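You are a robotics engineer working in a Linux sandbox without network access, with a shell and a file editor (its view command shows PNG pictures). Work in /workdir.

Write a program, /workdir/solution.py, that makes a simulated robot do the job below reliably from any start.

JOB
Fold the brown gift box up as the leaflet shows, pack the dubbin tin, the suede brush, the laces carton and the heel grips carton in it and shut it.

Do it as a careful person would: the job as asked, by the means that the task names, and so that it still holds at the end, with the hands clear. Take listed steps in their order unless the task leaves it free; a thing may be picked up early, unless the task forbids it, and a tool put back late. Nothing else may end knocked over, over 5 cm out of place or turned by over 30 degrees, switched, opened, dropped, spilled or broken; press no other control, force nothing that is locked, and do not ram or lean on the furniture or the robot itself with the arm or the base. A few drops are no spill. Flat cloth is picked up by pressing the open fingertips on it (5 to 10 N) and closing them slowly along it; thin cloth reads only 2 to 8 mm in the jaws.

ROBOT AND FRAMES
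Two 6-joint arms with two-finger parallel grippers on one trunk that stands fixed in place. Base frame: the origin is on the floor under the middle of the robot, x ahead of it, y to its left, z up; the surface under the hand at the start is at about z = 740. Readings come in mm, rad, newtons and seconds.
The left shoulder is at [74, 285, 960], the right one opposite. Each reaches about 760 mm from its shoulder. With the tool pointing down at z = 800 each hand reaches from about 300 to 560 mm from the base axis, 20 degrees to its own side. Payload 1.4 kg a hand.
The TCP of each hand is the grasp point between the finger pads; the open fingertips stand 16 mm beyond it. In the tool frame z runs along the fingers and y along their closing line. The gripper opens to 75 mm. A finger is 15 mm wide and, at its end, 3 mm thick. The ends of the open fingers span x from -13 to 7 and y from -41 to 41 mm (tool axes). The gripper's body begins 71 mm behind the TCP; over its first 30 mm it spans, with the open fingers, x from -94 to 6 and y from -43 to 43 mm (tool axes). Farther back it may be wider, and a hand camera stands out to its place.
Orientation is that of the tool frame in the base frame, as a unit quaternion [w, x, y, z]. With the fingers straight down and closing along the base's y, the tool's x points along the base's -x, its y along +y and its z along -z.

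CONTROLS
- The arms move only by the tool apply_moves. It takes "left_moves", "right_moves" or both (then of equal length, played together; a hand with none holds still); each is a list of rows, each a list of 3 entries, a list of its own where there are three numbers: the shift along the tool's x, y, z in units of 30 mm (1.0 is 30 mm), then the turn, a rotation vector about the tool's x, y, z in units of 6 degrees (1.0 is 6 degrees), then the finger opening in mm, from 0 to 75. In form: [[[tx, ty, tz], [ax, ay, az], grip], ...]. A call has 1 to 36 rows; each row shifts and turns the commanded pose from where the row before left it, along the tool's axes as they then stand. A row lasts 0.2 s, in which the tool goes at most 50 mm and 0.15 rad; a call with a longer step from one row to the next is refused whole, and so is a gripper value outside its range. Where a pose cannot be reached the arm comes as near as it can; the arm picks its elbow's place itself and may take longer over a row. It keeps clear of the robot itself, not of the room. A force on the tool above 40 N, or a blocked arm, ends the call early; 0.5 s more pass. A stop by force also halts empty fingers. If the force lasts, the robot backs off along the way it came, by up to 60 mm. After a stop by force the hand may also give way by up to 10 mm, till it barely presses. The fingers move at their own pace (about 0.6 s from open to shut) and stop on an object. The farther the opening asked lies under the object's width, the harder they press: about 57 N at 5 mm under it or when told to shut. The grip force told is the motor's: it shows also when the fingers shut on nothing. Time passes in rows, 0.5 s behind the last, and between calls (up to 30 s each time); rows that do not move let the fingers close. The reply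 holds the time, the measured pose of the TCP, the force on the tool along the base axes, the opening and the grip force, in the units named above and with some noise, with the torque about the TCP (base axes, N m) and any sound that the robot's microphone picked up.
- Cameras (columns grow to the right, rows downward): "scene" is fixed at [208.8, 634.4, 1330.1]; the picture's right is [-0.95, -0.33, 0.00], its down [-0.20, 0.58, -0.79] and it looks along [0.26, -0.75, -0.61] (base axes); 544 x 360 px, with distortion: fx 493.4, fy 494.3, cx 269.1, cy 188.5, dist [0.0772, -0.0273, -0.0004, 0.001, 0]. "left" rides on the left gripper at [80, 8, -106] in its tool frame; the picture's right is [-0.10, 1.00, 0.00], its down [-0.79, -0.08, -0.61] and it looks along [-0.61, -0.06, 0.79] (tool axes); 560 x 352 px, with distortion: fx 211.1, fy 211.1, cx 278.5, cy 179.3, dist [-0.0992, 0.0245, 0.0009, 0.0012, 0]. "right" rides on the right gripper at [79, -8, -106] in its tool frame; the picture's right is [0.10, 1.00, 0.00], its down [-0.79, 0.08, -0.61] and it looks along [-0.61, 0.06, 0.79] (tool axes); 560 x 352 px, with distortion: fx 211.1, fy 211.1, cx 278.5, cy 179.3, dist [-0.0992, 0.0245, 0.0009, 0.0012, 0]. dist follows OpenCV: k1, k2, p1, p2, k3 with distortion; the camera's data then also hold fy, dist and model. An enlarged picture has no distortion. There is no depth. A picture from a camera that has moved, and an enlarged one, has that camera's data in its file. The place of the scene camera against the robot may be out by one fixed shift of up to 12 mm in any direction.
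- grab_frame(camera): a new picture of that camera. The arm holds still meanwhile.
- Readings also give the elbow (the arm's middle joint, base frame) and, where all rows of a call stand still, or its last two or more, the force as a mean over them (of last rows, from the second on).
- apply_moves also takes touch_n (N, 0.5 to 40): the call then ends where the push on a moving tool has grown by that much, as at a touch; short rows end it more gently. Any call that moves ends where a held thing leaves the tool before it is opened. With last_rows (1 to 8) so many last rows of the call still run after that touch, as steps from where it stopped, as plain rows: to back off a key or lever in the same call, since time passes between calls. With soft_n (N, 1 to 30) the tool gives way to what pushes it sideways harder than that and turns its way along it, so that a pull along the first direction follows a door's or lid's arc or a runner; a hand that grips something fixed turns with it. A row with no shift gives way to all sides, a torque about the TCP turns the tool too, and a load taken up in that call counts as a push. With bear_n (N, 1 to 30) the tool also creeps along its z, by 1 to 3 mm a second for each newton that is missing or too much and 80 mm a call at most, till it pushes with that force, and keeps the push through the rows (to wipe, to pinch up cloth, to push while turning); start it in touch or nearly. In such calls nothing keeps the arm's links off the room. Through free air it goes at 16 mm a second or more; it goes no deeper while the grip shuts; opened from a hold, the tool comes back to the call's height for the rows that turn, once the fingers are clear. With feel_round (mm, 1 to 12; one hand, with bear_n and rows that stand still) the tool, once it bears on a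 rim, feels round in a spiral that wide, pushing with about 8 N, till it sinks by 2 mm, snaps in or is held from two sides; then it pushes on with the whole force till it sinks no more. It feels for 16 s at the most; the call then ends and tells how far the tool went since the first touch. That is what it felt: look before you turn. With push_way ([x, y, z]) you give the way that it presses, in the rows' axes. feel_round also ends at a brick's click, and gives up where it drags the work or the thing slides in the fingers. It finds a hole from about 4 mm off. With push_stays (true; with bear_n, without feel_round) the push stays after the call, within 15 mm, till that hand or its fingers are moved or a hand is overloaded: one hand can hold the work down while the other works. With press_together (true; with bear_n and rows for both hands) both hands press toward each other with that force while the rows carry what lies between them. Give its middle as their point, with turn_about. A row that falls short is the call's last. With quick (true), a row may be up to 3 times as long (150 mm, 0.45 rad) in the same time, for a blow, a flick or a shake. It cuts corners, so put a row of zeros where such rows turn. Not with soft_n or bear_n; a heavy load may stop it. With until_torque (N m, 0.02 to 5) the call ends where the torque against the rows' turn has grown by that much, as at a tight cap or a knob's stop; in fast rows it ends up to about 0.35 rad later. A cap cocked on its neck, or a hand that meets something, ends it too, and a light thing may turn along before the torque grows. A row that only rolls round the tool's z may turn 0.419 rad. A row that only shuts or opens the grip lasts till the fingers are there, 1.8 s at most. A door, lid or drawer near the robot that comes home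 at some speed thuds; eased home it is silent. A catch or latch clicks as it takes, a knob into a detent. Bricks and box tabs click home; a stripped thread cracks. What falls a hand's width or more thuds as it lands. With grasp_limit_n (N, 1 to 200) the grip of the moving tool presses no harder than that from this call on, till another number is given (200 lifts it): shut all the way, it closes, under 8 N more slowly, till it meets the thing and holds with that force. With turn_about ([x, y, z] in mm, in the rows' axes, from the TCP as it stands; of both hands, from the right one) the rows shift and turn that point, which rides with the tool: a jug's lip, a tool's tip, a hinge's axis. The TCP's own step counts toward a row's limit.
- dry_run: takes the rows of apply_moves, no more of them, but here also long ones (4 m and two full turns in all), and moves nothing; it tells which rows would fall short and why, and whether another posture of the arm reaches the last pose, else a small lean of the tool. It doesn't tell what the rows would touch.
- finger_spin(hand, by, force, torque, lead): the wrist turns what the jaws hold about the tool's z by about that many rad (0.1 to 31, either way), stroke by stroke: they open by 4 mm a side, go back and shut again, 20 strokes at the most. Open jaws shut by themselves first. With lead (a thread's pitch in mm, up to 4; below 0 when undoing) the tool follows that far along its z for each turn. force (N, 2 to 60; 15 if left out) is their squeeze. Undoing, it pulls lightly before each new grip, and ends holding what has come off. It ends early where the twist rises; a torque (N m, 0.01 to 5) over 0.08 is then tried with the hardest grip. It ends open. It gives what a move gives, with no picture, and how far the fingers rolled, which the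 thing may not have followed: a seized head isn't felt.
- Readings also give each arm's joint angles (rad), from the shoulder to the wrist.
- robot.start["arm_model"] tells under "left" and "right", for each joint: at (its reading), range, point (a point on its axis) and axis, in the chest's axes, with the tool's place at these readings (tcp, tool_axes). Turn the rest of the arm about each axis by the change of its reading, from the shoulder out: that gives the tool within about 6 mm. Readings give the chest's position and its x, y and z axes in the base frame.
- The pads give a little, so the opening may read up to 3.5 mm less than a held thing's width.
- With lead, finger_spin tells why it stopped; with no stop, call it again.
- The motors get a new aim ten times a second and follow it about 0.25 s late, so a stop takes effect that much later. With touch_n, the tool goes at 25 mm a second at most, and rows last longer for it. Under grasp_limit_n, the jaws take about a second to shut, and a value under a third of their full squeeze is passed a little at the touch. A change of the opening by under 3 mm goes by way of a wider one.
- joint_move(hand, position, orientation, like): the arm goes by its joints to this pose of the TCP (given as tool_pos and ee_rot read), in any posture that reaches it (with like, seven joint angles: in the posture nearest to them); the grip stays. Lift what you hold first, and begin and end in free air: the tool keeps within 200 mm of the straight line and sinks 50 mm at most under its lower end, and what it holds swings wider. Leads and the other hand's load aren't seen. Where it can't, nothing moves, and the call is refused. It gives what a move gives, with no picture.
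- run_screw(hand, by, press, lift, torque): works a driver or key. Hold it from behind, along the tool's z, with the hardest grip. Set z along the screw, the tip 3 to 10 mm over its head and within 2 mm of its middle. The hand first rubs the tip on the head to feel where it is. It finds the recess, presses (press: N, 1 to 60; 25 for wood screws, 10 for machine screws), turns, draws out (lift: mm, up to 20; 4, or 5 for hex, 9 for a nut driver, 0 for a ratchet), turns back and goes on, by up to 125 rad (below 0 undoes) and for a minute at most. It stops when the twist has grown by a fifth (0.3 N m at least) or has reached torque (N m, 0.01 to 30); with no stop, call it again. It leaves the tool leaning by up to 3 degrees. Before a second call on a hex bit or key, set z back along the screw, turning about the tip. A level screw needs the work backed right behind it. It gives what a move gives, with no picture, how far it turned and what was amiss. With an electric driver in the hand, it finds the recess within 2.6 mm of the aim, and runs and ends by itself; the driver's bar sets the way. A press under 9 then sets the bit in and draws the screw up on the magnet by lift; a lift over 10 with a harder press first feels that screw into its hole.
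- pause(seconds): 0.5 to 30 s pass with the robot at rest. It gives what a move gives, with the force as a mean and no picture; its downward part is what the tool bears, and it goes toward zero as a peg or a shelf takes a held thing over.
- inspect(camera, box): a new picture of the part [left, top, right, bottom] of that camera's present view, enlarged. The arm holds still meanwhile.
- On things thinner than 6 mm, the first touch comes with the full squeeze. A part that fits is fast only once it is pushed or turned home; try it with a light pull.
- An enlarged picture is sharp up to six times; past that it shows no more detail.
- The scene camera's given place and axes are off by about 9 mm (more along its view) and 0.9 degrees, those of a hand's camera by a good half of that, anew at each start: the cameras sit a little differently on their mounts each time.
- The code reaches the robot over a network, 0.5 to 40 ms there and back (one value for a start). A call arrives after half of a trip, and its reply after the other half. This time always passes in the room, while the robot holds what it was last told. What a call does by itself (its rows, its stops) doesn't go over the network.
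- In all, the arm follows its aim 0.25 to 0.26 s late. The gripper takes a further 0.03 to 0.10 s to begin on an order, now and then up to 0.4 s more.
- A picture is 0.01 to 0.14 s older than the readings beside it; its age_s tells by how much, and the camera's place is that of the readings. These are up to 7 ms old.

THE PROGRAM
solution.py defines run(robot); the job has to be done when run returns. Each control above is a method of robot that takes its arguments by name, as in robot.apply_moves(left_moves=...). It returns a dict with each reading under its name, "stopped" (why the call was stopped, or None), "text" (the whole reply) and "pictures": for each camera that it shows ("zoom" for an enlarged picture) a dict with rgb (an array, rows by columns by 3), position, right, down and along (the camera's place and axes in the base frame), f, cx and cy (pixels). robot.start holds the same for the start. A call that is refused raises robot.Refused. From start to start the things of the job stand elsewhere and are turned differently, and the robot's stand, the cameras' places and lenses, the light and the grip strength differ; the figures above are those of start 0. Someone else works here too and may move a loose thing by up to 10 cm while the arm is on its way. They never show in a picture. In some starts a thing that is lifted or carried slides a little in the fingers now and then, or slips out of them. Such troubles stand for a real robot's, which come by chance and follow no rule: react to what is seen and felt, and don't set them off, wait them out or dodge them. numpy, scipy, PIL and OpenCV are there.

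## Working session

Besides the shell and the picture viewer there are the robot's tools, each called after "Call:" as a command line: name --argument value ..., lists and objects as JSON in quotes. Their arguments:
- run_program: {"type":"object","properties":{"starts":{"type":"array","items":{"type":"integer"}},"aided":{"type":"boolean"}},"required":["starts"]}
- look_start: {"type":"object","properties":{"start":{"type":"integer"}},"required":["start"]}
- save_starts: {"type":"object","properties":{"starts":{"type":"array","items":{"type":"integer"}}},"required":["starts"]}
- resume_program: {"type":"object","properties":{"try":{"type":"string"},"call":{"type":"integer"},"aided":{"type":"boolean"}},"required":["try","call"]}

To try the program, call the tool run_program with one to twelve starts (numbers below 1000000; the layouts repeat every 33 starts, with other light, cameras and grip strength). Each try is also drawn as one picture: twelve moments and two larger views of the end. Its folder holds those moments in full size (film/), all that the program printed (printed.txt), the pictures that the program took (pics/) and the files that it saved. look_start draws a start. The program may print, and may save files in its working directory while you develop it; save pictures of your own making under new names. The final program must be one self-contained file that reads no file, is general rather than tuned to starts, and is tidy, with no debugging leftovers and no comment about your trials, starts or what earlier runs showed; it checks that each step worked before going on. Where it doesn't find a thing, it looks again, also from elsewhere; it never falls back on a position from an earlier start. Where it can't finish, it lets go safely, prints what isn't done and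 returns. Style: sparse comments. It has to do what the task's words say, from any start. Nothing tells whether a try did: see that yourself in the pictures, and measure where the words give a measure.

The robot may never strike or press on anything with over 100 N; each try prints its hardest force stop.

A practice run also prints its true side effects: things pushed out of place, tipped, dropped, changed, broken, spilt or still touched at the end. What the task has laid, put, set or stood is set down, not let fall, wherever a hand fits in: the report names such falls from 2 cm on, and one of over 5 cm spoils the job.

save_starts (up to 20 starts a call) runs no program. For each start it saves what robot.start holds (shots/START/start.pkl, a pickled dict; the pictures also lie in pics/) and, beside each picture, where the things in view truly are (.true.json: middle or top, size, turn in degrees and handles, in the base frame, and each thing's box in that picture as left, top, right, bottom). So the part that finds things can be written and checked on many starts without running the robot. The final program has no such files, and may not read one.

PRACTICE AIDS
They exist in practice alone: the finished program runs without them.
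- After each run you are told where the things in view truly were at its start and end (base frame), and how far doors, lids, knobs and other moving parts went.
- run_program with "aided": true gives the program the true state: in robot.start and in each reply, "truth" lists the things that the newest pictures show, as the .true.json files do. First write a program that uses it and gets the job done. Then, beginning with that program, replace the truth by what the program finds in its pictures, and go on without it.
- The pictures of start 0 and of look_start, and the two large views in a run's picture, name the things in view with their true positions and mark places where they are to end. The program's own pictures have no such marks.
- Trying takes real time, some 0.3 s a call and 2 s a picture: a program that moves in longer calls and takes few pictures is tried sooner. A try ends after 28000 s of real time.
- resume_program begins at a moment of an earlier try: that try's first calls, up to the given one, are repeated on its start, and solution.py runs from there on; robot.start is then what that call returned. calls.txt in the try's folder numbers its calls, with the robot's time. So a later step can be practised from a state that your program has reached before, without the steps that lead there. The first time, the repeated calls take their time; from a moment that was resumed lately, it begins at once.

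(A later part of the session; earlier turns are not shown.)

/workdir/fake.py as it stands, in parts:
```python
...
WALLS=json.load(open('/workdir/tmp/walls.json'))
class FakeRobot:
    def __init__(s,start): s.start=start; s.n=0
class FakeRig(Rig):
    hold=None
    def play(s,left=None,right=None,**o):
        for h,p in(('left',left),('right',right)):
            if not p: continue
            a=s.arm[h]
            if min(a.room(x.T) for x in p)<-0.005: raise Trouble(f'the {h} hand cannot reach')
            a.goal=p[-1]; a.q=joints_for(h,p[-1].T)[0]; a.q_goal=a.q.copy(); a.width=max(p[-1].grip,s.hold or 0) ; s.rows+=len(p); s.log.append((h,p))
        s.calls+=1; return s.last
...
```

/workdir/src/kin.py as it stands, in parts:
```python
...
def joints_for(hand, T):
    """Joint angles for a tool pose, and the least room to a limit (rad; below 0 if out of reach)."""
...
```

View /workdir/tmp/m.png

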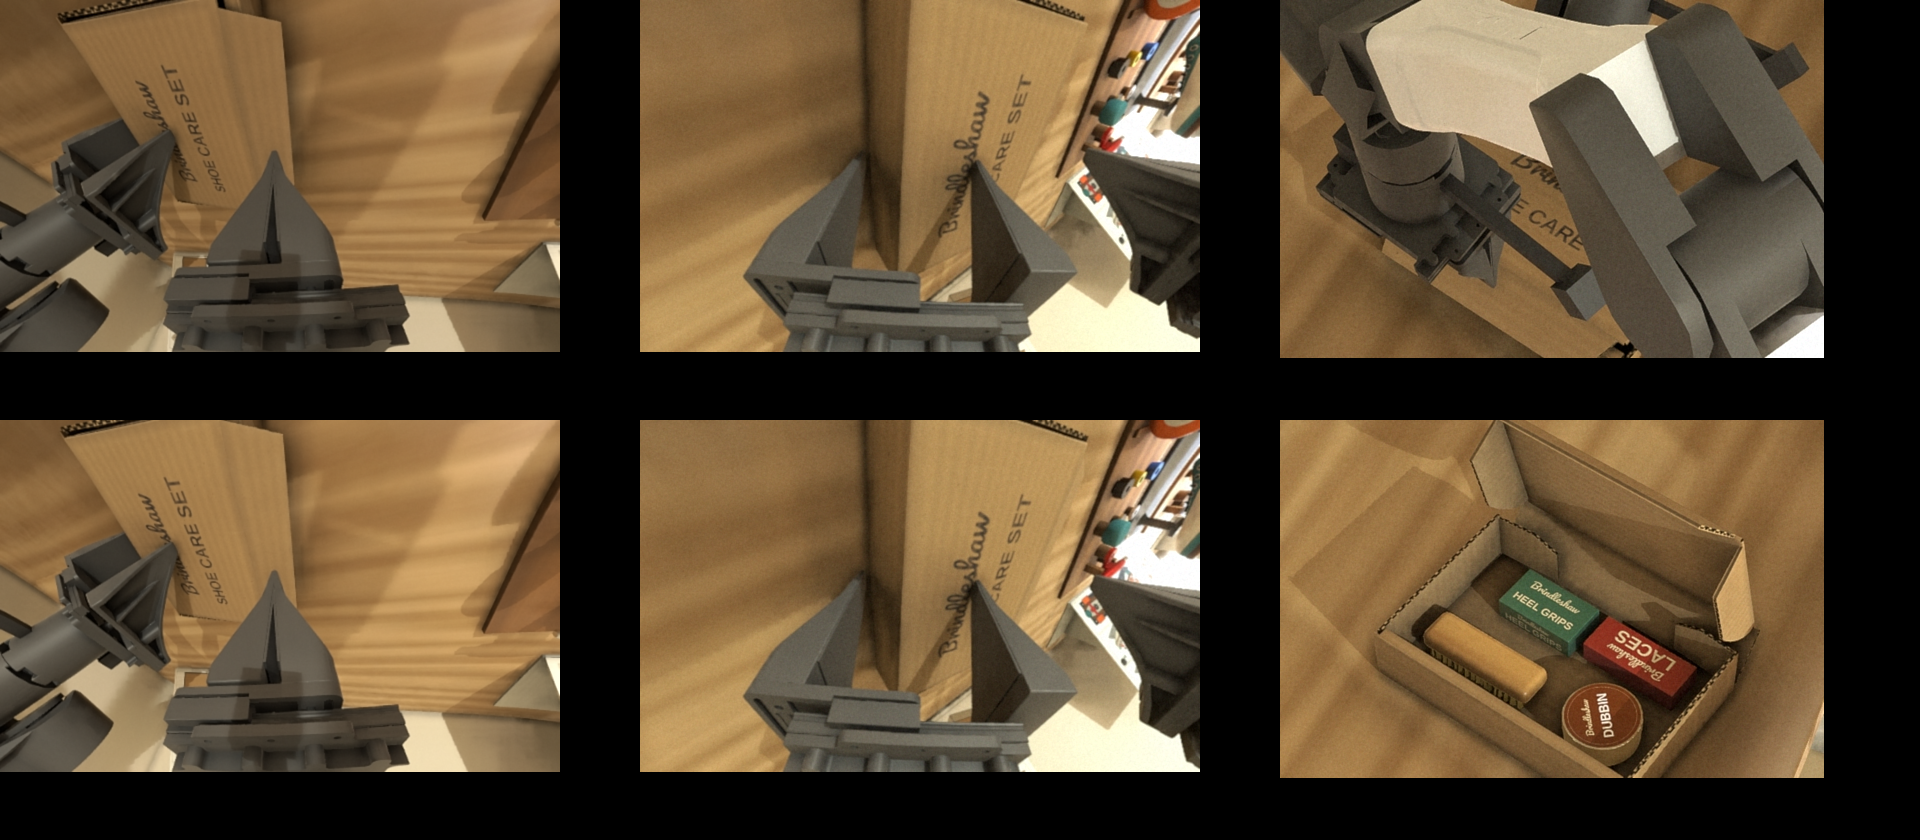

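```bash
cd /workdir; ./py - <<'E'
s=open('tmp/fake.py').read()
s=s.replace("class FakeRobot:\n","class FakeRobot:\n    class Refused(Exception): pass\n")
s=s.replace("a.q=joints_for(h,p[-1].T)[0]; a.q_goal=a.q.copy()","a.q=joints_for(h,p[-1].T)[0]-a.offset; a.q_goal=a.q.copy()")
open('tmp/fake.py','w').write(s)
E
cat src/motion.py; head -20 tmp/lib.py; cat b.sh; sh b.sh; cat tmp/lib.py | grep -n "solution\|exec"
```

```text
# ---------------------------------------------------------------- motion

STIFF = vec(80, 80, 80, 10, 10, 10)                 # N m / rad
STICK = np.radians([0.3, 1.15, 1.0, 1.5, 1.4, 1.7])  # lag of each joint behind its aim, from friction
TIP = 16.0


class Trouble(Exception):
    pass


def jacobian(hand, q, point):
    s = SIDE[hand]
    axes = (-s * EZ, EY, EY, EY, s * EX, s * EZ)
    return np.array([np.cross(F[:3, :3] @ a, point - F[:3, 3]) for F, a in zip(arm_frames(hand, q), axes)]).T


def strain(hand, q, step):
    """How far the joints' aims have to lead for the step's force, and how far the tool's would; it counts as blocked at 150."""
    if not step.force.any():
        return 0 * q, 0.0
    J = jacobian(hand, q, move_pts(step.T, step.at))
    turns = J.T @ step.force / 1000 / STIFF
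    lead = np.linalg.norm(J @ turns)
    return turns * min(1, 118 / lead), lead


class Step:
    """One row: the tool's true pose, the opening, and the force that the tool is to exert at a point of it."""

    def __init__(self, T, grip, force=(0, 0, 0), at=(0, 0, TIP)):
        self.T, self.grip, self.force, self.at = T, float(grip), np.array(force, float), np.array(at, float)

    def moved(self, T):
        return Step(T @ self.T, self.grip, T[:3, :3] @ self.force, self.at)

    def slack(self, lift=0.0):
        return Step(pose(p=lift * EZ) @ self.T, self.grip, at=self.at)

    def toward(self, other, t):
        return Step(blend(self.T, other.T, t), self.grip + t * (other.grip - self.grip),
                    self.force + t * (other.force - self.force), self.at + t * (other.at - self.at))


class Arm:
    def __init__(self, hand, reading):
        self.hand = hand
        self.offset = np.zeros(6)  # true joint angles less the read ones
        self.mount, self.mount_quality = None, 0.0
        self.update(reading)
        self.resync(75)
        self.travel = np.zeros(6)
        self.aim, self.sure = self.read.copy(), True  # the commanded pose, and whether it is known for sure

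    def resync(self, grip):
        """Makes the pose that the tool has got to its goal."""
        self.q_goal, self.goal = self.q.copy(), Step(self.true(), grip)
        self.way, self.trim = np.zeros(6), np.zeros(6)

    def update(self, r):
        h = self.hand
        w, x, y, z = r[h + "_ee_rot"]
        self.q = np.array(r[h + "_joint angles"])[[0, 1, 3, 4, 5, 6]]
        self.read = pose(Rotation.from_quat([x, y, z, w]).as_matrix(), r[h + "_tool_pos"])
        self.q += joints_for(h, self.read)[0] - self.q if abs(joints_for(h, self.read)[0] - self.q).max() < 0.02 else 0
        self.width, self.squeeze = r[h + "_gripper_width"], r[h + "_grip_force"]
        self.force = np.array(r[h + "_ft_force"])  #dev

    def true(self):
        return arm_frames(self.hand, self.q + self.offset)[-1]

    def set_offset(self, offset):
        self.offset = offset
        self.goal = Step(arm_frames(self.hand, self.q_goal + offset)[-1], self.goal.grip, self.goal.force, self.goal.at)

    def room(self, T):
        """How far the joints stay from their limits at a true pose of the tool."""
        q, room = joints_for(self.hand, T)
        q = q - self.offset
        return min(room + 0.05, (q - LOW).min(), (HIGH - q).min())

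    def within_limits(self, step):
        """An unloaded step well above the card gives way by some degrees where a joint would meet its limit."""
        q = joints_for(self.hand, step.T)[0] - self.offset
        over = q - np.clip(q, LOW, HIGH)
        if not 0 < abs(over).max() < 0.2 or step.force.any() or step.T[2, 3] < TABLE + 62:
            return step
        return Step(arm_frames(self.hand, np.clip(q, LOW + 0.01, HIGH - 0.01) + self.offset)[-1], step.grip, at=step.at)

    def aim_for(self, step):
        """The pose to command so that friction and the wanted force leave the tool at the step's pose."""
        q = joints_for(self.hand, step.T)[0] - self.offset
        self.way = np.clip(self.way + (q - self.q_goal) / math.radians(0.12), -1, 1)
        self.travel += abs(q - self.q_goal)
        self.trim *= np.exp(-abs(q - self.q_goal) / math.radians(8))
        self.q_goal, self.goal = q, step
        q = q + STICK * self.way + self.trim + strain(self.hand, q + self.offset, step)[0]
        return arm_frames(self.hand, np.clip(q, LOW + 0.01, HIGH - 0.01))[-1]


class Rig:
    def __init__(self, robot):
        self.robot = robot
        self.arm = {h: Arm(h, robot.start) for h in HANDS}
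        self.last = robot.start
        self.clicks, self.lost_at = 0, None

    def note(self, reading):
        self.last = reading
        self.clicks += str(reading.get("heard")).count("click")
        for arm in self.arm.values():
            arm.update(reading)
            if reading["stopped"]:
                arm.aim, arm.sure = arm.read.copy(), False

    def play(self, left=None, right=None, **options):
        paths = {h: [self.arm[h].within_limits(s) for s in p] for h, p in (("left", left), ("right", right)) if p}
        count = max(len(p) for p in paths.values())
        for h, path in paths.items():
            if min(self.arm[h].room(s.T) for s in path) < -0.005:
                raise Trouble(f"the {h} hand cannot reach")
        pressing = max(np.linalg.norm(s.force) for p in paths.values() for s in p) > 15
        aims = {h: [(self.arm[h].aim_for(s), s.grip) for s in p + p[-1:] * (count - len(p))] for h, p in paths.items()}
        self.follow(aims, options, 2 * pressing)

    def follow(self, aims, options, again=0, stride=48):
        """Sends the hands through their lists of (aim, opening). Goes on where the card springs from the fingers,
        and again times more gently where friction adds up with an intended press to a stop."""
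        count = len(next(iter(aims.values())))
        both = {h: aims.get(h, [(arm.aim, arm.goal.grip)] * count) for h, arm in self.arm.items()}
        rows, origin = {h: [] for h in aims}, []
        for k in range(count):
            parts = max(math.ceil(max(d / stride, a / 8.3, 0.01)) for d, a in (gap(self.arm[h].aim, aims[h][k][0]) for h in aims))
            origin += [k] * parts
            for h in aims:
                arm, first, (aim, grip) = self.arm[h], self.arm[h].aim, aims[h][k]
                for i in range(parts):
                    T = blend(first, aim, (i + 1) / parts)
                    D, arm.aim = inv(arm.aim) @ T, T
                    rows[h].append([(D[:3, 3] / 30).round(7).tolist(), (np.degrees(logr(D[:3, :3])) / 6).round(7).tolist(), min(max(grip, 0), 75)])
        for k in range(0, len(origin), 36):
            self.note(self.robot.apply_moves(**{h + "_moves": r[k:k + 36] for h, r in rows.items()}, **options))
            why = self.last["stopped"]
            why and print("   STOP", self.robot.n, why[:75])  #dev
            slipped = why and "left the tool" in why
            if slipped or why and "force" in why and again > 0:
                self.lost_at = {h: arm.true() for h, arm in self.arm.items()}
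                row = re.search(r"row (\d+)", why)
                done = origin[min(k + (int(row.group(1)) if row else 36), len(origin) - 1)]
                return self.follow({h: a[done:] for h, a in both.items()}, options, again - (not slipped), stride if slipped else 16)
            if why:
                raise Trouble(why)
            for h, short in re.findall(r"(left|right) hand out of reach[^:]*: row ([\d, ]*\d)", self.last["text"]):
                print("   SHORT", self.robot.n, h, short, len(origin), re.findall(r"out of reach.*?\((.*)", self.last["text"])[0][:70])  #dev
                self.arm[h].sure = False
                if k + int(short.split(",")[-1]) == len(origin):
                    self.arm[h].aim = self.arm[h].read.copy()
                    raise Trouble(f"the {h} hand falls short")

    def realign(self, hand):
        """In free air: commands the aim outright where a stop has left doubt about it."""
        arm = self.arm[hand]
        if not arm.sure:
            x, y, z, w = Rotation.from_matrix(arm.aim[:3, :3]).as_quat().tolist()
            with suppress(self.robot.Refused):
                self.note(self.robot.joint_move(hand=hand, position=arm.aim[:3, 3].tolist(), orientation=[w, x, y, z],
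                                                like=self.last[hand + "_joint angles"]))
                arm.sure = not self.last["stopped"]

    def line(self, hand, *steps, speed=30.0, turn=6.0):
        """Rows from the arm's present goal through the steps."""
        out, a = [], self.arm[hand].goal
        for b in steps:
            d, ang = gap(a.T, b.T)
            n = math.ceil(max(d / speed, ang / turn, np.linalg.norm(b.force - a.force) / 4, 1))
            out += [a.toward(b, (i + 1) / n) for i in range(n)]
            a = b
        return out

    def go(self, hand, *steps, **pace):
        return self.play(**{hand: self.line(hand, *steps, **pace)})

    def grip(self, hand, width, limit):
        arm = self.arm[hand]
        arm.goal = Step(arm.goal.T, width, arm.goal.force, arm.goal.at)
        self.follow({hand: [(arm.aim, float(width))]}, {"grasp_limit_n": limit})

    def wait(self, seconds):
        self.note(self.robot.pause(seconds=seconds))
        if self.last["stopped"]:
            raise Trouble(self.last["stopped"])

    def settle(self, hand, within=0.8, tries=3):
        """In free air: takes out what the joints have fallen short of the goal."""
        arm = self.arm[hand]
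        for _ in range(tries):
            if np.linalg.norm(move_pts(arm.true(), arm.goal.at) - move_pts(arm.goal.T, arm.goal.at)) < within:
                return
            miss = arm.q_goal - arm.q
            far = abs(miss) > np.radians([0.05, 0.05, 0.05, 0.12, 0.12, 0.3])
            turned = far & (miss * arm.way < 0)
            arm.trim = np.where(turned, -(arm.trim + miss), np.where(far, arm.trim + miss, arm.trim))
            arm.way = np.where(far, np.sign(miss), arm.way)
            self.play(**{hand: [arm.goal]})
cd /workdir; (for f in $(cat order.txt); do cat src/$f.py; done; cat tmp/head.py ${1:-tmp/e.py}) > solution.py; python3 -m py_compile solution.pyTraceback (most recent call last):
  File "<stdin>", line 1, in <module>
FileNotFoundError: [Errno 2] No such file or directory: 'tmp/fake.py'
head: cannot open 'tmp/lib.py' for reading: No such file or directory
cat: tmp/lib.py: No such file or directory
```

```bash
cd /workdir; cat src/world.py; ls runs/087_start229 runs/087_start229/pics | tail -40; cat runs/087_start229/printed.txt
```

```text
# ---------------------------------------------------------------- what is known of the arms and the box

FOLDS = NAMES[1:]
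JOINT_DOUBT = vec(1.2, 1.5, 2.0, 3.0, 2.5, 2.5)  # degrees, fixed for a start
PLAY_DOUBT = vec(0.45, 0.5, 0.6, 0.9, 0.7, 0.9)  # degrees, changes as a joint moves


class World:
    """A Kalman filter over the joints' errors, the box's place and its folds."""

    def __init__(self, rig, place):
        self.rig = rig
        self.mean = np.r_[np.zeros(24), place, np.zeros(len(FOLDS))]
        self.cov = np.diag(np.r_[JOINT_DOUBT, PLAY_DOUBT, JOINT_DOUBT, PLAY_DOUBT, np.zeros(3 + len(FOLDS))] ** 2)
        self.outcomes = []  # what may have become of the folds, {name: (angle, doubt)} each; the next picture decides

    @property
    def place(self):
        return self.mean[24:27].copy()

    @property
    def box(self):
        return lying(self.place)

    @property
    def angles(self):
        return dict(zip(FOLDS, self.mean[27:]))

    def loosen(self, shift, turn):
        self.cov[24:27, 24:27] += np.diag(vec(shift, shift, turn) ** 2)

    def moved_to(self, box_in_tool, tool):
        box = tool @ box_in_tool
        self.mean[24:27] = box[0, 3], box[1, 3], heading(box[:3, 0])
        self.loosen(9, 4)

    def supposing(self, folds):
        mean, cov = self.mean.copy(), self.cov.copy()
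        for name, (angle, doubt) in folds.items():
            k = 27 + FOLDS.index(name)
            mean[k], cov[k], cov[:, k] = angle, 0, 0
            cov[k, k] = doubt ** 2
        return mean, cov

    def expect(self, name, angle, doubt=0.0):
        self.mean, self.cov = self.supposing({name: (angle, doubt)})

    def age(self, hand):
        arm, k = self.rig.arm[hand], 6 + 12 * HANDS.index(hand)
        keep = np.ones(len(self.mean))
        keep[k:k + 6] = 0.97 * np.exp(-np.degrees(arm.travel) / 12)
        arm.travel = np.zeros(6)
        self.mean *= keep
        self.cov *= np.outer(keep, keep)
        self.cov[k:k + 6, k:k + 6] += np.diag(PLAY_DOUBT ** 2 * (1 - keep[k:k + 6] ** 2))

    def picture(self, hand, held=None):
        arm = self.rig.arm[hand]
        reply = self.rig.robot.grab_frame(camera=hand)
        view = View(reply["pictures"][hand])
        if arm.mount is None or arm.mount_quality < 0.4 and arm.width > 70:
            mount, quality = camera_mount(view, inv(arm.read) @ view.T, arm.width)
            print("mount", hand, mount[:3, 3], round(quality, 2))  #dev
            if quality >= arm.mount_quality:
                arm.mount, arm.mount_quality = mount, quality
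        view.mask = finger_mask(view, view.T @ inv(arm.mount), arm.width, held)
        other = self.rig.arm[OTHER[hand]]
        mask_balls(view, self.camera(hand), hull(other.hand, other.q + other.offset, other.width), RADII + 3)
        self.reply = reply  #dev
        self.age(hand)
        return view

    def camera(self, hand):
        return self.rig.arm[hand].true() @ self.rig.arm[hand].mount

    def fitted(self, hand, view, mean, cov):
        """The fit of a hand's picture to that belief, and the belief after it."""
        arm, k = self.rig.arm[hand], 12 * HANDS.index(hand)
        free = [j for j in range(27, len(mean)) if cov[j, j] > 0.01]
        pick = np.eye(len(mean))
        A = np.r_[pick[k:k + 6] + pick[k + 6:k + 12], pick[24:27], pick[free]]
        S = A @ cov @ A.T
        L, known = np.linalg.cholesky(S), dict(zip(FOLDS, mean[27:]))

        def scene(z):
            y = A @ mean + L @ z
            camera = arm_frames(hand, arm.q + np.radians(y[:6]))[-1] @ arm.mount
            return [inv(lying(y[6:9])) @ camera], {**known, **{FOLDS[j - 27]: a for j, a in zip(free, y[9:])}}

        fit = Fit([view], scene, np.full(len(S), 1.3))
        left = np.linalg.inv(np.eye(len(S)) + 0.5 * (fit.H - np.eye(len(S))) / 1.3 ** 2)
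        gain = cov @ A.T @ np.linalg.inv(S)
        return fit, mean + gain @ L @ fit.x, cov - gain @ (S - L @ left @ L.T) @ gain.T

    def believe(self, mean, cov):
        self.mean, self.cov = mean, cov
        for i, h in enumerate(HANDS):
            self.rig.arm[h].set_offset(np.radians(mean[12 * i:12 * i + 6] + mean[12 * i + 6:12 * i + 12]))

    def take(self, hand, view):
        """Takes the picture into account if it shows the box about as believed."""
        priors = [self.supposing(folds) for folds in self.outcomes or [{}]]
        tried = [(*self.fitted(hand, view, *prior), prior) for prior in priors]
        fit, mean, cov, prior = max(tried, key=lambda t: (t[0].quality - 0.27) * t[0].count)
        self.fit = fit  #dev
        self.outcomes and print("   outcomes", [(round(t[0].quality, 2), t[0].count) for t in tried])  #dev
        if fit.count < 25 or fit.quality < 0.32:
            self.mean, self.cov = prior
            return False
        self.believe(mean, cov)
        self.outcomes = []
        return True

    def measure(self, hand, view, name):
        """Reads a fold's angle off a picture that has been taken into account, however far it is from the belief."""
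        tried, values = scan_fold(view, inv(self.box) @ self.camera(hand), self.angles, name, -6, 126)
        near = abs(tried - self.angles[name]) < 5
        best = np.argmax(values + 0.7 * near + 0.1 * values * near)
        print("   measure", name, round(self.angles[name]), "->", tried[best], values[best].round(1), values[abs(tried - tried[best]) > 14].max().round(1))  #dev
        if values[best] > 1.5 and not near[best]:
            self.expect(name, tried[best], 4)

    def try_place(self, views, place, doubt):
        """The belief after the pictures, with the box near that place: (merit, quality, mean, cov)."""
        mean, cov, fits = self.mean.copy(), self.cov.copy(), []
        mean[24:27], cov[24:27], cov[:, 24:27] = place, 0, 0
        cov[24:27, 24:27] = np.diag(vec(doubt, doubt, 2.5) ** 2)
        for hand, view in views.items():
            fit, *after = self.fitted(hand, view, mean, cov)
            fits.append(fit)
            if fit.count >= 25 and fit.quality > 0.33:
                mean, cov = after
        quality = max((f.quality for f in fits if f.count >= 60), default=0)
        return sum((f.quality - 0.3) * f.count for f in fits), quality, mean, cov

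    def search(self, views, places, doubt):
        """Looks for the box at these places, and at those that would look much like the best of them."""
        tried = [self.try_place(views, place, doubt) for place in places]
        x, y, turn = max(tried, key=lambda t: t[0])[2][24:27]
        twins = [(43, 0), (-43, 0)] + [(u, 180) for u in (-43, 0, 43, 110)] * bool(max(self.mean[27:]) < 20)
        tried += [self.try_place(views, (*move_pts(lying((x, y, turn)), u * EX)[:2], wrap(turn + more)), 10) for u, more in twins]
        _, quality, mean, cov = max(tried, key=lambda t: t[0])
        print("search", [(round(t[0]), round(t[1], 2)) for t in tried], mean[24:27])  #dev
        if quality > 0.41:
            self.believe(mean, cov)
            self.loosen(8 * bool(self.outcomes), 0)
        return quality > 0.41
runs/087_start229:
calls.txt
film.png
printed.txt
solution.py
Could not fold the left wing up: stopped in row 9 (right hand): the arm was blocked (hand on something outside); the comman.
Could not pack the laces carton: stopped in row 1 (right hand): the force on the tool passed its limit at 40 N (the reading.
Could not shut the lid: the lid has sprung open.
Could not shut the lid: the lid has sprung open.
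Could not shut the lid: the lid has sprung open.
The box is folded, packed and shut.ls: cannot access 'runs/087_start229/pics': No such file or directory
```

```bash
cd /workdir; ./py - <<'E'
s=open('fake.py').read()
s=s.replace("class FakeRobot:\n","class FakeRobot:\n    class Refused(Exception): pass\n")
s=s.replace("a.q=joints_for(h,p[-1].T)[0]; a.q_goal=a.q.copy()","a.q=joints_for(h,p[-1].T)[0]-a.offset; a.q_goal=a.q.copy()")
open('fake.py','w').write(s)
E
head -30 lib.py; (timeout 400 ./py tmp/f2.py 0 33 > tmp/f2.out 2>&1 &) ; cat tmp/head.py; grep -n "SPRUNG\|^SHUT\|def lid_at" -A1 src/*.py | head -30; grep -n "def print_match" -A28 src/*.py
```

```text
import sys,pickle,time,glob,os,json; sys.path.insert(0,'/workdir')
for _f in open('/workdir/order.txt').read().split(): exec(compile(open(f'/workdir/src/{_f}.py').read(),_f,'exec'))
from dev import *
from PIL import Image
def rdpose(r,h):
    w,x,y,z=r[h+'_ee_rot']; return pose(Rotation.from_quat([x,y,z,w]).as_matrix(),r[h+'_tool_pos'])
def draw(v,cam,angles,im=None,col=(0,255,255),sc=1):
    im=cv2.resize(v.rgb,None,fx=sc,fy=sc,interpolation=cv2.INTER_CUBIC) if im is None else im
    s=Sight(v,cam,angles,1)
    for p,f,c in zip(s.px,s.face,s.crease):
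        cv2.circle(im,tuple((((p+.5)*sc-.5)*16).astype(int).tolist()),int(16*1.0),(255,0,0) if f else (0,0,255) if c else col,-1,cv2.LINE_AA,4)
    return im
def sheet(ims,ncol,fn='/workdir/tmp/m.png'):
    h=max(i.shape[0] for i in ims); w=max(i.shape[1] for i in ims); nr=(len(ims)+ncol-1)//ncol
    M=np.zeros((nr*h,ncol*w,3),np.uint8)
    for k,i in enumerate(ims): M[k//ncol*h:k//ncol*h+i.shape[0],k%ncol*w:k%ncol*w+i.shape[1]]=i
    Image.fromarray(M).save(fn)
def hand_views(L):
    last=None
    for i,(n,kw,r,C) in enumerate(L):
        if 'left_tool_pos' in r: last=r
        if n in('grab_frame','inspect') and kw['camera']!='scene':
            h=kw['camera']; v=View(list(r['pictures'].values())[0]); T=rdpose(last,h)
            v.mask=finger_mask(v,T,last[h+'_gripper_width'])
            yield i,h,v,T,last,r,C
def shot_truth(s):
    T={}
    for c in('scene','left','right'):
        d=json.load(open(f'/workdir/shots/{s}/pics/000_{c}.true.json'))
        for t in d['things']: T[t['name']]=t
import sys,glob,os,pickle,copy,traceback; sys.path.insert(0,'/workdir')
from dev import *
TN={'front':'front wall','rim':'wall top','inner':'inner wall','back':'back wall','lid':'lid','flap':'lid flap'}
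for _s,_n in((1,'left'),(-1,'right')):
    TN['side',_s]=_n+' side'; TN['front ear',_s]=_n+' front ear'; TN['back ear',_s]=_n+' back ear'; TN['wing',_s]=_n+' lid wing'
T0=time.time(); LIMIT=3500
_pic=World.picture
def _picture(W,hand,held=None):
    v=_pic(W,hand,held)
    W.rig.robot.meta[W.rig.robot.n]=dict(mean=W.mean.copy(),cov=W.cov.copy(),mount=W.rig.arm[hand].mount,mask=np.packbits(v.mask))
    return v
World.picture=_picture
def errs(W,r):
    T={t['name']:t for t in r.get('truth') or []}; B=true_box(T.values(),pose,rot,EZ); out=''
    if B is not None: out=f"d{(W.place[:2]-B[:2,3]).round().astype(int).tolist()}{wrap(W.place[2]-heading(B[:3,0])):+.0f}"
    for k,n in TN.items():
        t=T.get('brown gift box '+n)
        if t and abs(t['now']-W.angles[k])>4: out+=f" !{SHORT[n]}~{W.angles[k]:.0f}"
    return out
_take=World.take
def _tk(W,hand,*a,**k):
    ok=_take(W,hand,*a,**k); print(W.rig.robot.n,'look',hand,'ok' if ok else 'BAD',f'q={W.fit.quality:.2f} n={W.fit.count}',errs(W,W.reply),tsum(W.reply)); return ok
World.take=_tk
_print=print
def print(*a):
    with open('dev.txt','a') as f: _print(*a,file=f)
def mark(J,h,tag='',cam=None,box=None):
    if time.time()-T0>LIMIT: raise RuntimeError('time')
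    if not J.robot.start.get('truth'): return
    rig=J.rig; a=rig.arm[h]; W=J.world; snd=[l for l in rig.last['text'].split('\n') if 'sound' in l.lower() or 'click' in l.lower()]
    r=rig.robot.inspect(camera=cam or h,box=list(box)) if box else rig.robot.grab_frame(camera=cam or h)
    T=inv(W.box)@a.true(); G=inv(W.box)@a.goal.T
    print(rig.robot.n,tag,'at',move_pts(T,a.goal.at),'err',move_pts(T,a.goal.at)-move_pts(G,a.goal.at),'F',a.force@W.box[:3,:3],'w',a.width,rig.last[h+'_grip_force'],tsum(r),*snd)
Job.mark=mark
def zoom(J,p=(0,0,20),half=90):
    v=View(J.scene0); c=v.pixels(move_pts(J.world.box,p)); c=np.clip(c,(half,half*.66),v.size-(half,half*.66))
    J.robot.inspect(camera='scene',box=[int(c[0]-half),int(c[1]-half*.66),int(c[0]+half),int(c[1]+half*.66)])
def ckpt(J,name):
    r=J.robot; r.pause(seconds=0.5); J.rig.note(r.log[-1][2])
    W={k:v for k,v in J.world.__dict__.items() if k not in('rig','fit','view','reply','seen')}
    arms={h:{**a.__dict__,'goal':a.goal.__dict__} for h,a in J.rig.arm.items()}
    j={k:v for k,v in J.__dict__.items() if k not in('robot','rig','world')}; j['clicks']=J.rig.clicks
    for k in('items','packed'): j[k]={n:(i.T,tuple(i.size)) for n,i in j[k].items()}
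    os.makedirs('/workdir/ck',exist_ok=True)
    pickle.dump((name,r.n,W,arms,j),open(f"ck_{name}_{r.n}_{J.rig.last['clock']:.1f}.pkl",'wb')); print('CKPT',name,'call',r.n)
def restore(J):
    fs=sorted(glob.glob(f"/workdir/runs/*/ck_*_{J.robot.start['clock']:.1f}.pkl"),key=os.path.getmtime)
    mid=None
    if not fs:
        fs=glob.glob(MID[0]); mid=pickle.load(open(MID[1],'rb'))[MID[2]][3]
    name,n,W,arms,j=pickle.load(open(fs[-1],'rb')); J.robot.n=n; J.robot.n0=n
    J.world=World.__new__(World); J.world.__dict__.update(W); J.world.rig=J.rig; J.rig.clicks=j.pop('clicks',0); J.__dict__.update(j)
    for k in('items','packed'): setattr(J,k,{n:Item(n,*a) for n,a in getattr(J,k).items()})
    for h,a in arms.items():
        g=Step(np.eye(4),0); g.__dict__.update(a['goal']); J.rig.arm[h].__dict__.update({**a,'goal':g})
    if mid:
        for h,(aim,T,qg,way) in mid.items():
            a=J.rig.arm[h]; a.aim,a.q_goal,a.way=aim,qg,way; a.goal=Step(T,a.goal.grip); a.update(J.robot.start)
    print('resumed',name,n); return name
def run(robot):
    global T0; T0=time.time(); robot=Logged(robot); J=Job(robot); rig=J.rig; n=None; t0=time.time()
    robot.extra=lambda:{h:(a.aim.copy(),a.goal.T.copy(),a.q_goal.copy(),a.way.copy()) for h,a in rig.arm.items()}
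    try:
        done=restore(J) if robot.start['clock']>0.01 else None
        if done is None: J.scene0=robot.start['pictures']['scene']
        STAGES=[(n.replace('the ','').replace(' ','-'),f) for n,f in stages(J)]; names=[n for n,_ in STAGES]
        for n,f in STAGES[names.index(done)+1 if done in names else 0:]:
            if not J.attempt(n, f): raise Trouble('gave up')
            ckpt(J,n); print('   cpu',round(time.process_time()),'real',round(time.time()-t0))
            if n=='find-things': item_errs(J); print(J.low,J.high,J.work)
            if n.startswith('pack'): lies(J,'scene')
        J.finish(); print('END',tsum(robot.grab_frame(camera='scene')))
        _print('ALL DONE',robot.n,round(time.time()-t0))
    except Exception as e:
        str(e)=='gave up' or print(traceback.format_exc()); _print('TROUBLE in',n,robot.n,repr(e))
        for c in('scene','left','right'): print(robot.n+1,tsum(robot.grab_frame(camera=c)))
    finally: robot.save()
def item_errs(J):
    for t in J.robot.start.get('truth') or []:
        if t['name'] in J.items:
            T=J.items[t['name']].T; print('   item',t['name'],T[:2,3]-t['centre'][:2],round((heading(T[:3,0])-t['yaw']+90)%180-90))
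def lies(J,cam):
    for t in J.robot.grab_frame(camera=cam).get('truth') or []:
        if t['name'] in J.packed: print('   lies',t['name'],move_pts(inv(J.world.box),t['centre']),round(wrap(t['yaw']-J.world.place[2])),t['tilt'])
def inside(J,hand,item):
    W=J.world; view=W.picture(hand); W.take(hand,view); at=item.T[:2,3]
    print("   inside",[(round(float(v),2),(p[:2]-at).round().tolist()) for v,p in search_item(view,pose(p=-CARD*EZ)@W.camera(hand),item,at-30,at+30)[:2]])
Job.inside=inside
src/job.py:769:        W.outcomes = SPRUNG + lid_at((48, 5, W.angles["flap"]))
src/job.py-770-        self.do("right", *steps[2:], *[push.claw(32, down, 1.5)] * 2, speed=6)
--
src/job.py:788:        self.world.outcomes = SPRUNG
src/job.py-789-        self.do("left", land[0], speed=10)
--
src/moves.py:21:def lid_at(*states):
src/moves.py-22-    return [{name: (deg, 4) for name, deg in zip(("back", "lid", "flap"), angles)} for angles in states]
--
src/moves.py:25:SHUT = {"back": (88, 0), "lid": (94, 0), "flap": (85, 0)}
src/moves.py:26:SPRUNG = lid_at(*((back, lid, flap) for back, lid in ((85, 74), (80, 63), (70, 52), (52, 46), (49, 30)) for flap in (40, 60)))
src/moves.py-27-
src/search.py:83:def print_match(views, z):
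src/search.py-84-    """How alike two (view, camera in the box frame) show the print on the lid if that lies level at z."""
src/search.py-85-    u, v = np.mgrid[-45:52, -85:86]
src/search.py-86-    inks = []
src/search.py-87-    for view, camera in views:
src/search.py-88-        px = view.pixels(np.stack([u, v, np.full(u.shape, z)], -1), camera).astype(np.float32)
src/search.py-89-        tones = cv2.remap(view.tones(), px, None, cv2.INTER_LINEAR, borderValue=(0, 0, 0, 1))
src/search.py-90-        light = ndimage.gaussian_filter(tones[..., 0], 0.8)
src/search.py-91-        ink = np.clip(ndimage.grey_closing(light, 7) - light - 0.04, 0, 0.3)
src/search.py-92-        inks.append((ink - ndimage.gaussian_filter(ink, 4)) * (ndimage.maximum_filter(tones[..., 3], 9) < 0.05))
src/search.py-93-    return float(cv2.matchTemplate(inks[0], inks[1][7:-7, 7:-7], cv2.TM_CCOEFF_NORMED).max())
src/search.py-94-
src/search.py-95-
src/search.py-96-# An item's top against the table round it, with the spread: log brightness, log red/green, log green/blue.
src/search.py-97-TINTS = {
src/search.py-98-    "laces carton": ((-0.25, 0.38, -0.14), (0.45, 0.17, 0.1)),
src/search.py-99-    "heel grips carton": ((-0.35, -0.48, -0.11), (0.4, 0.14, 0.08)),
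src/search.py-100-    "suede brush": ((-0.03, 0.05, 0.12), (0.24, 0.05, 0.09)),
src/search.py-101-    "dubbin tin": ((-0.5, 0.24, 0.03), (0.42, 0.2, 0.22)),
src/search.py-102-}
src/search.py-103-
src/search.py-104-
src/search.py-105-def likeness(item, tint):
src/search.py-106-    mean, spread = TINTS[item.name]
src/search.py-107-    return 1 / (1 + ((((tint - mean) / spread) ** 2).sum(-1) / 6) ** 2)
src/search.py-108-
src/search.py-109-
src/search.py-110-def item_map(item, T, plane):
src/search.py-111-    """For each cell of the plane, how well it shows the item there, as seen when it lies at T."""
```

```bash
cd /workdir; sed -n 280,460p src/job.py
```

```text
        raise Trouble("the box does not get to its place")

    def draw_out(self, item):
        """Slides an item that lies too near the trunk, or where no hand can take it, to a better place."""
        rig = self.rig
        for _ in range(2):
            room = self.room(without=item)
            if has_plain_grasp(rig.arm, item, item.T, room) or item.T[0, 3] > 270 and any(grasps(rig.arm, item, [(0, item.T)], room, 16)):
                return

            def spare(shift):
                return room.distances(move_pts(item.T, item.sole() + CARD * EZ) + shift).min()

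            shifts = [d for r in (55, 80, 110) for d in (r * rot(EZ, a)[:, 0] for a in sorted(range(-150, 181, 30), key=abs))
                      if item.T[0, 3] + d[0] > self.edge + 70 and min(spare(t * d) for t in (0.3, 0.6, 1)) > min(spare(0) - 1, 14)]
            shifts = islice((d for d in shifts if all(has_plain_grasp(rig.arm, item, pose(p=t * d) @ item.T, room) for t in (0.75, 1))), 3)
            ways = [Drag(item, *way) for way in product(shifts, range(0, 360, 45), (15, 30, 42, 52), range(0, 360, 90))]
            best = choose_one(rig.arm, np.eye(4), self.varied(ways), room)
            if best is None:
                return
            _, hand, way = best
            self.used.append(way.key)
            print("drag", item.name, round(best[0], 1), hand, way.key, round(way.cost * 15), item.T[:2, 3], way.shift)  #dev
            self.rest(OTHER[hand])
            self.travel(hand, way.at(0, 55, grip=60))
            before = item.T
            if not self.find(item.name, hand) or gap(before, item.T)[0] > 25:
                continue
            rig.go(hand, way.at(0, 30), way.at(0, 10), speed=8)
            rig.settle(hand, 1.5)
            rig.go(hand, way.at(0, 0), way.at(0, 0, 8), way.at(0, 0, 8), way.at(0.1, 0, 8), way.at(1, 0, 8), way.at(1, 0, 8), speed=5)
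            self.mark(hand, "drawn")  #dev
            self.lift_off(hand, 55)
            item.T = pose(p=way.shift) @ item.T
            rig.go(hand, way.at(0, 55, grip=60))
            self.find(item.name, hand)

    def set_aside(self, item, suits):
        """Puts the item down at a free place near by that suits."""
        self.draw_out(item)
        others, spots = Room(self.world.box, self.world.angles, self.blocks(item)), []
        for p in product(np.arange(self.low[0] + 45, 600, 20), np.arange(self.low[1], self.high[1], 10), (0,) if item.round else (0, 90)):
            T, cost = lying(p), math.dist(p[:2], item.T[:2, 3]) / 25 + abs(p[0] - 420) / 25
            if cost < 20 and others.distances(move_pts(T, item.sole() + CARD * EZ)).min() > 17:
                spots.append((cost, T))
        spots = list(islice(((cost, T) for cost, T in sorted(spots, key=lambda s: s[0]) if suits(T)), 36))[::3]
        hand, _, T = self.pick(item.name, lambda: spots, 16)
        if not self.put(T, 18):
            raise Trouble(f"the {item.name} does not get down")
        self.find(item.name, hand)

    def clear_way(self, place, panel=None):
        """Sets aside the items that lie where the card has to pass, or too near that panel for a hand."""
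        W = self.world
        for _ in range(6):
            rooms = [Room(lying(p), W.angles, []) for p in box_path(W.place, place, 6)]

            def spare(item, T):
                sole = move_pts(T, item.sole() + CARD * EZ)
                gaps = [room.distances(sole).min() for room in rooms]
                leaves = self.placed and T is item.T and min(gaps) > gaps[0] - 2
                beside = rooms[0].distances(sole)[NAMES.index(panel)].min() - 60 if panel else 99
                return min(99 if leaves else min(gaps) - 18, gaps[-1] - 36, beside)

            item = min(self.items.values(), key=lambda item: spare(item, item.T), default=None)
            if item is None or spare(item, item.T) > -6:
                return
            self.set_aside(item, lambda T: spare(item, T) > 0)
        raise Trouble("the items stay in the way of the box")

    # ------------------------------------------------------------ folding

    def varied(self, ways):
        """A way that has been tried before counts for less."""
        for way in ways:
            way.cost += 3.5 * self.used.count(way.key)
        return ways

    def within_reach(self, name, choice):
        """What choice makes of the box's pose; where that is None, the box is slid to a better place first."""
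        best = choice(self.world.box)
        for shift in ((0, 0), (20, 0), (0, -22), (0, 22), (20, -22), (20, 22), (-15, 0)) if best is None and self.placed else ():
            place = self.work + (*shift, 0)
            if math.dist(place[:2], self.world.place[:2]) > 12 and choice(lying(place)):
                self.work = place
                self.place_box()
                best = choice(self.world.box)
                break
        if best is None:
            raise Trouble(f"no way to reach the {name}")
        return best

    def one_way(self, name, ways):
        def choice(box):
            """A fingertip that bears on the card beyond the bench's edge would tip it off."""
            safe = [way for way in ways if not self.placed or move_pts(box @ way.frame, -20 * EY)[0] > self.edge + 18]
            return choose_one(self.rig.arm, box, safe, self.room(box))

        self.varied(ways)
        best = self.within_reach(name, choice)
        self.used.append(best[2].key)
        print("way", name, round(best[0], 1), best[1], best[2].flip, best[2].lean, best[2].frame[:3, 3])  #dev
        self.rest(OTHER[best[1]])
        return best[1:]

    def take_places(self, name):
        W = self.world
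        ways, held = fold_moves(name, W.angles)
        self.varied(ways)
        _, hand, way, hold = self.within_reach(name, lambda box: choose(
            self.rig.arm, box, ways, held, self.room(box), self.room(box, {"back": 92, "lid": 14}) if name == "back" else None))
        self.used.append(way.key)
        print("way", name, hand, {k: v for k, v in way.__dict__.items() if k in ("flip", "lean", "first", "last")}, move_pts(hold.T, hold.at), hold.T[:3, 2])  #dev
        self.travel(hand, way.above(45).moved(W.box))
        self.look(hand)
        self.travel(OTHER[hand], hold.slack(45).moved(W.box))
        self.do(OTHER[hand], hold.slack(2), hold, speed=12)
        return hand, way, hold

    def let_go(self, hand, hold):
        self.do(OTHER[hand], hold.slack(), hold.slack(60), speed=15)
        self.world.loosen(3, 1.5)

    def lever(self, hand, way, rest, slant, goal):
        """One hold on a panel that stands at rest degrees. Tells where it may stand now, and how the fingertips slid."""
        rig, arm, flat = self.rig, self.rig.arm[hand], rest < 8
        first, press, up = slant * np.clip((16 - rest) / 10, 0, 1), 11 if flat else 24, way.edge(rest)[1] / 2
        self.do(hand, way.stand(first, 75, up=17 + up), speed=12)
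        if flat:
            self.look(hand)
        self.do(hand, way.stand(first, 75, up=8 + up), speed=5)
        rig.settle(hand, 1.0)
        self.do(hand, way.stand(first, 75), way.stand(first, 75, press=press), speed=4)
        before, meets = arm.true()[:3, 3], way.opening(first, rest)
        self.do(hand, *[way.stand(first, 75 if flat else meets, meets - (26 if flat else 31), press)] * 5, grasp_limit_n=10)
        span, outward = arm.width, (arm.true()[:3, 3] - before) @ (self.world.box @ way.frame)[:3, 1]
        print("   rest", round(rest), "foot", round(way.foot), "slant", round(slant, 1), "span", round(span - meets, 1), "outward", round(outward, 1), arm.squeeze)  #dev
        if span < meets - (way.foot - 5 if flat else 28):
            self.do(hand, *[way.stand(first, 75, press=press / 2)] * 3, grasp_limit_n=200)
            return rest if rest > 30 else 4, outward
        way.foot += min(span + 2.5 - meets, 0) if flat else 0
        self.world.expect(way.name, rest, 12)
        after = self.crease(hand, way, span, first) if way.name == "rim" else self.carry(hand, way, span, first, rest, goal)
        tilts = np.linspace(way.tilt if after > 4 else 4, 4, 6)
        self.do(hand, *[way.stand(t, w, press=22) for t, w in zip(tilts, np.linspace(min(arm.width + 8, 75), 75, 6))], grasp_limit_n=200)
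        return after, outward

    def crease(self, hand, way, span, first):
        """Tilts with the edge of the inner wall. The jaws close little by little, lest the standing fingertip slide onto the rim."""
        tilts = [*np.arange(first + 2, way.tilt, 3.5), *[way.tilt] * 5]
        steps = [way.stand(t, span - 3 - 0.2 * t, span - 7.5 - 3.3 * np.clip(k // 2 - 1, 0, 3), 26) for k, t in enumerate(tilts)]
        self.do(hand, way.stand(first, span, span - 3.5, 24), *steps[:4], grasp_limit_n=20)
        print("   bite", self.rig.arm[hand].width, self.rig.arm[hand].squeeze)  #dev
        if self.rig.arm[hand].squeeze < 1.5:
            return 4
        self.do(hand, *steps[4:], grasp_limit_n=20)
        self.mark(hand, "tipped")  #dev
        self.rig.wait(6)
        return 11 if self.rig.arm[hand].squeeze > 1.5 else 5.5

    def carry(self, hand, way, span, first, rest, goal):
        """Tilts with the panel's edge on the pad; tells where the panel may stand afterwards."""
        rig, arm, low = self.rig, self.rig.arm[hand], rest < 16
        shut, most = way.opening(way.tilt, goal if way.foot > 35 else min(goal, 105)), way.carried(rest, first, way.tilt)
        tilts, least = [*np.arange(first + 2, way.tilt, 3.5), *[way.tilt] * 5], shut
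        shut -= 0.9 * (way.foot - 24) * (way.foot <= 35 and goal > 110)  # the standing fingertip may slide toward the crease
        steps = [way.stand(t, max(way.opening(t, min(way.carried(rest, first, t), goal)) - 3, least), shut, 26) for t in tilts]
        if low:
            self.do(hand, way.stand(first, span, span - 6, 24), *steps[:4], grasp_limit_n=20)
            if arm.width < shut + 3:
                return 4
        self.do(hand, *steps[4 * low:], grasp_limit_n=14 if low else way.squeeze)
        print("   most", most, "w", round(arm.width, 1), "shut", round(shut, 1))  #dev
        self.mark(hand, "tipped")  #dev
        if way.foot > 35 and arm.width < way.opening(way.tilt, min(goal, 108)) + 2:
            self.do(hand, *[way.stand(way.tilt, shut, press=26)] * 4, grasp_limit_n=15)
            goal > 110 and self.mark(hand, "curled")  #dev
            rig.wait(28 if goal > 110 else 4)
            return 0.59 * (goal - 10)
        if low and arm.width < shut + 2 and arm.squeeze < 1.5:
            return 6
```

```bash
cd /workdir; ls runs | wc -l; grep -l "sprung open" runs/*/printed.txt runs/*/dev.txt; ls -d runs/*/pics | tail
```

```text
185
runs/087_start229/printed.txt
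runs/077_start72/dev.txt
runs/081_start89/dev.txt
runs/088_start229/pics
```

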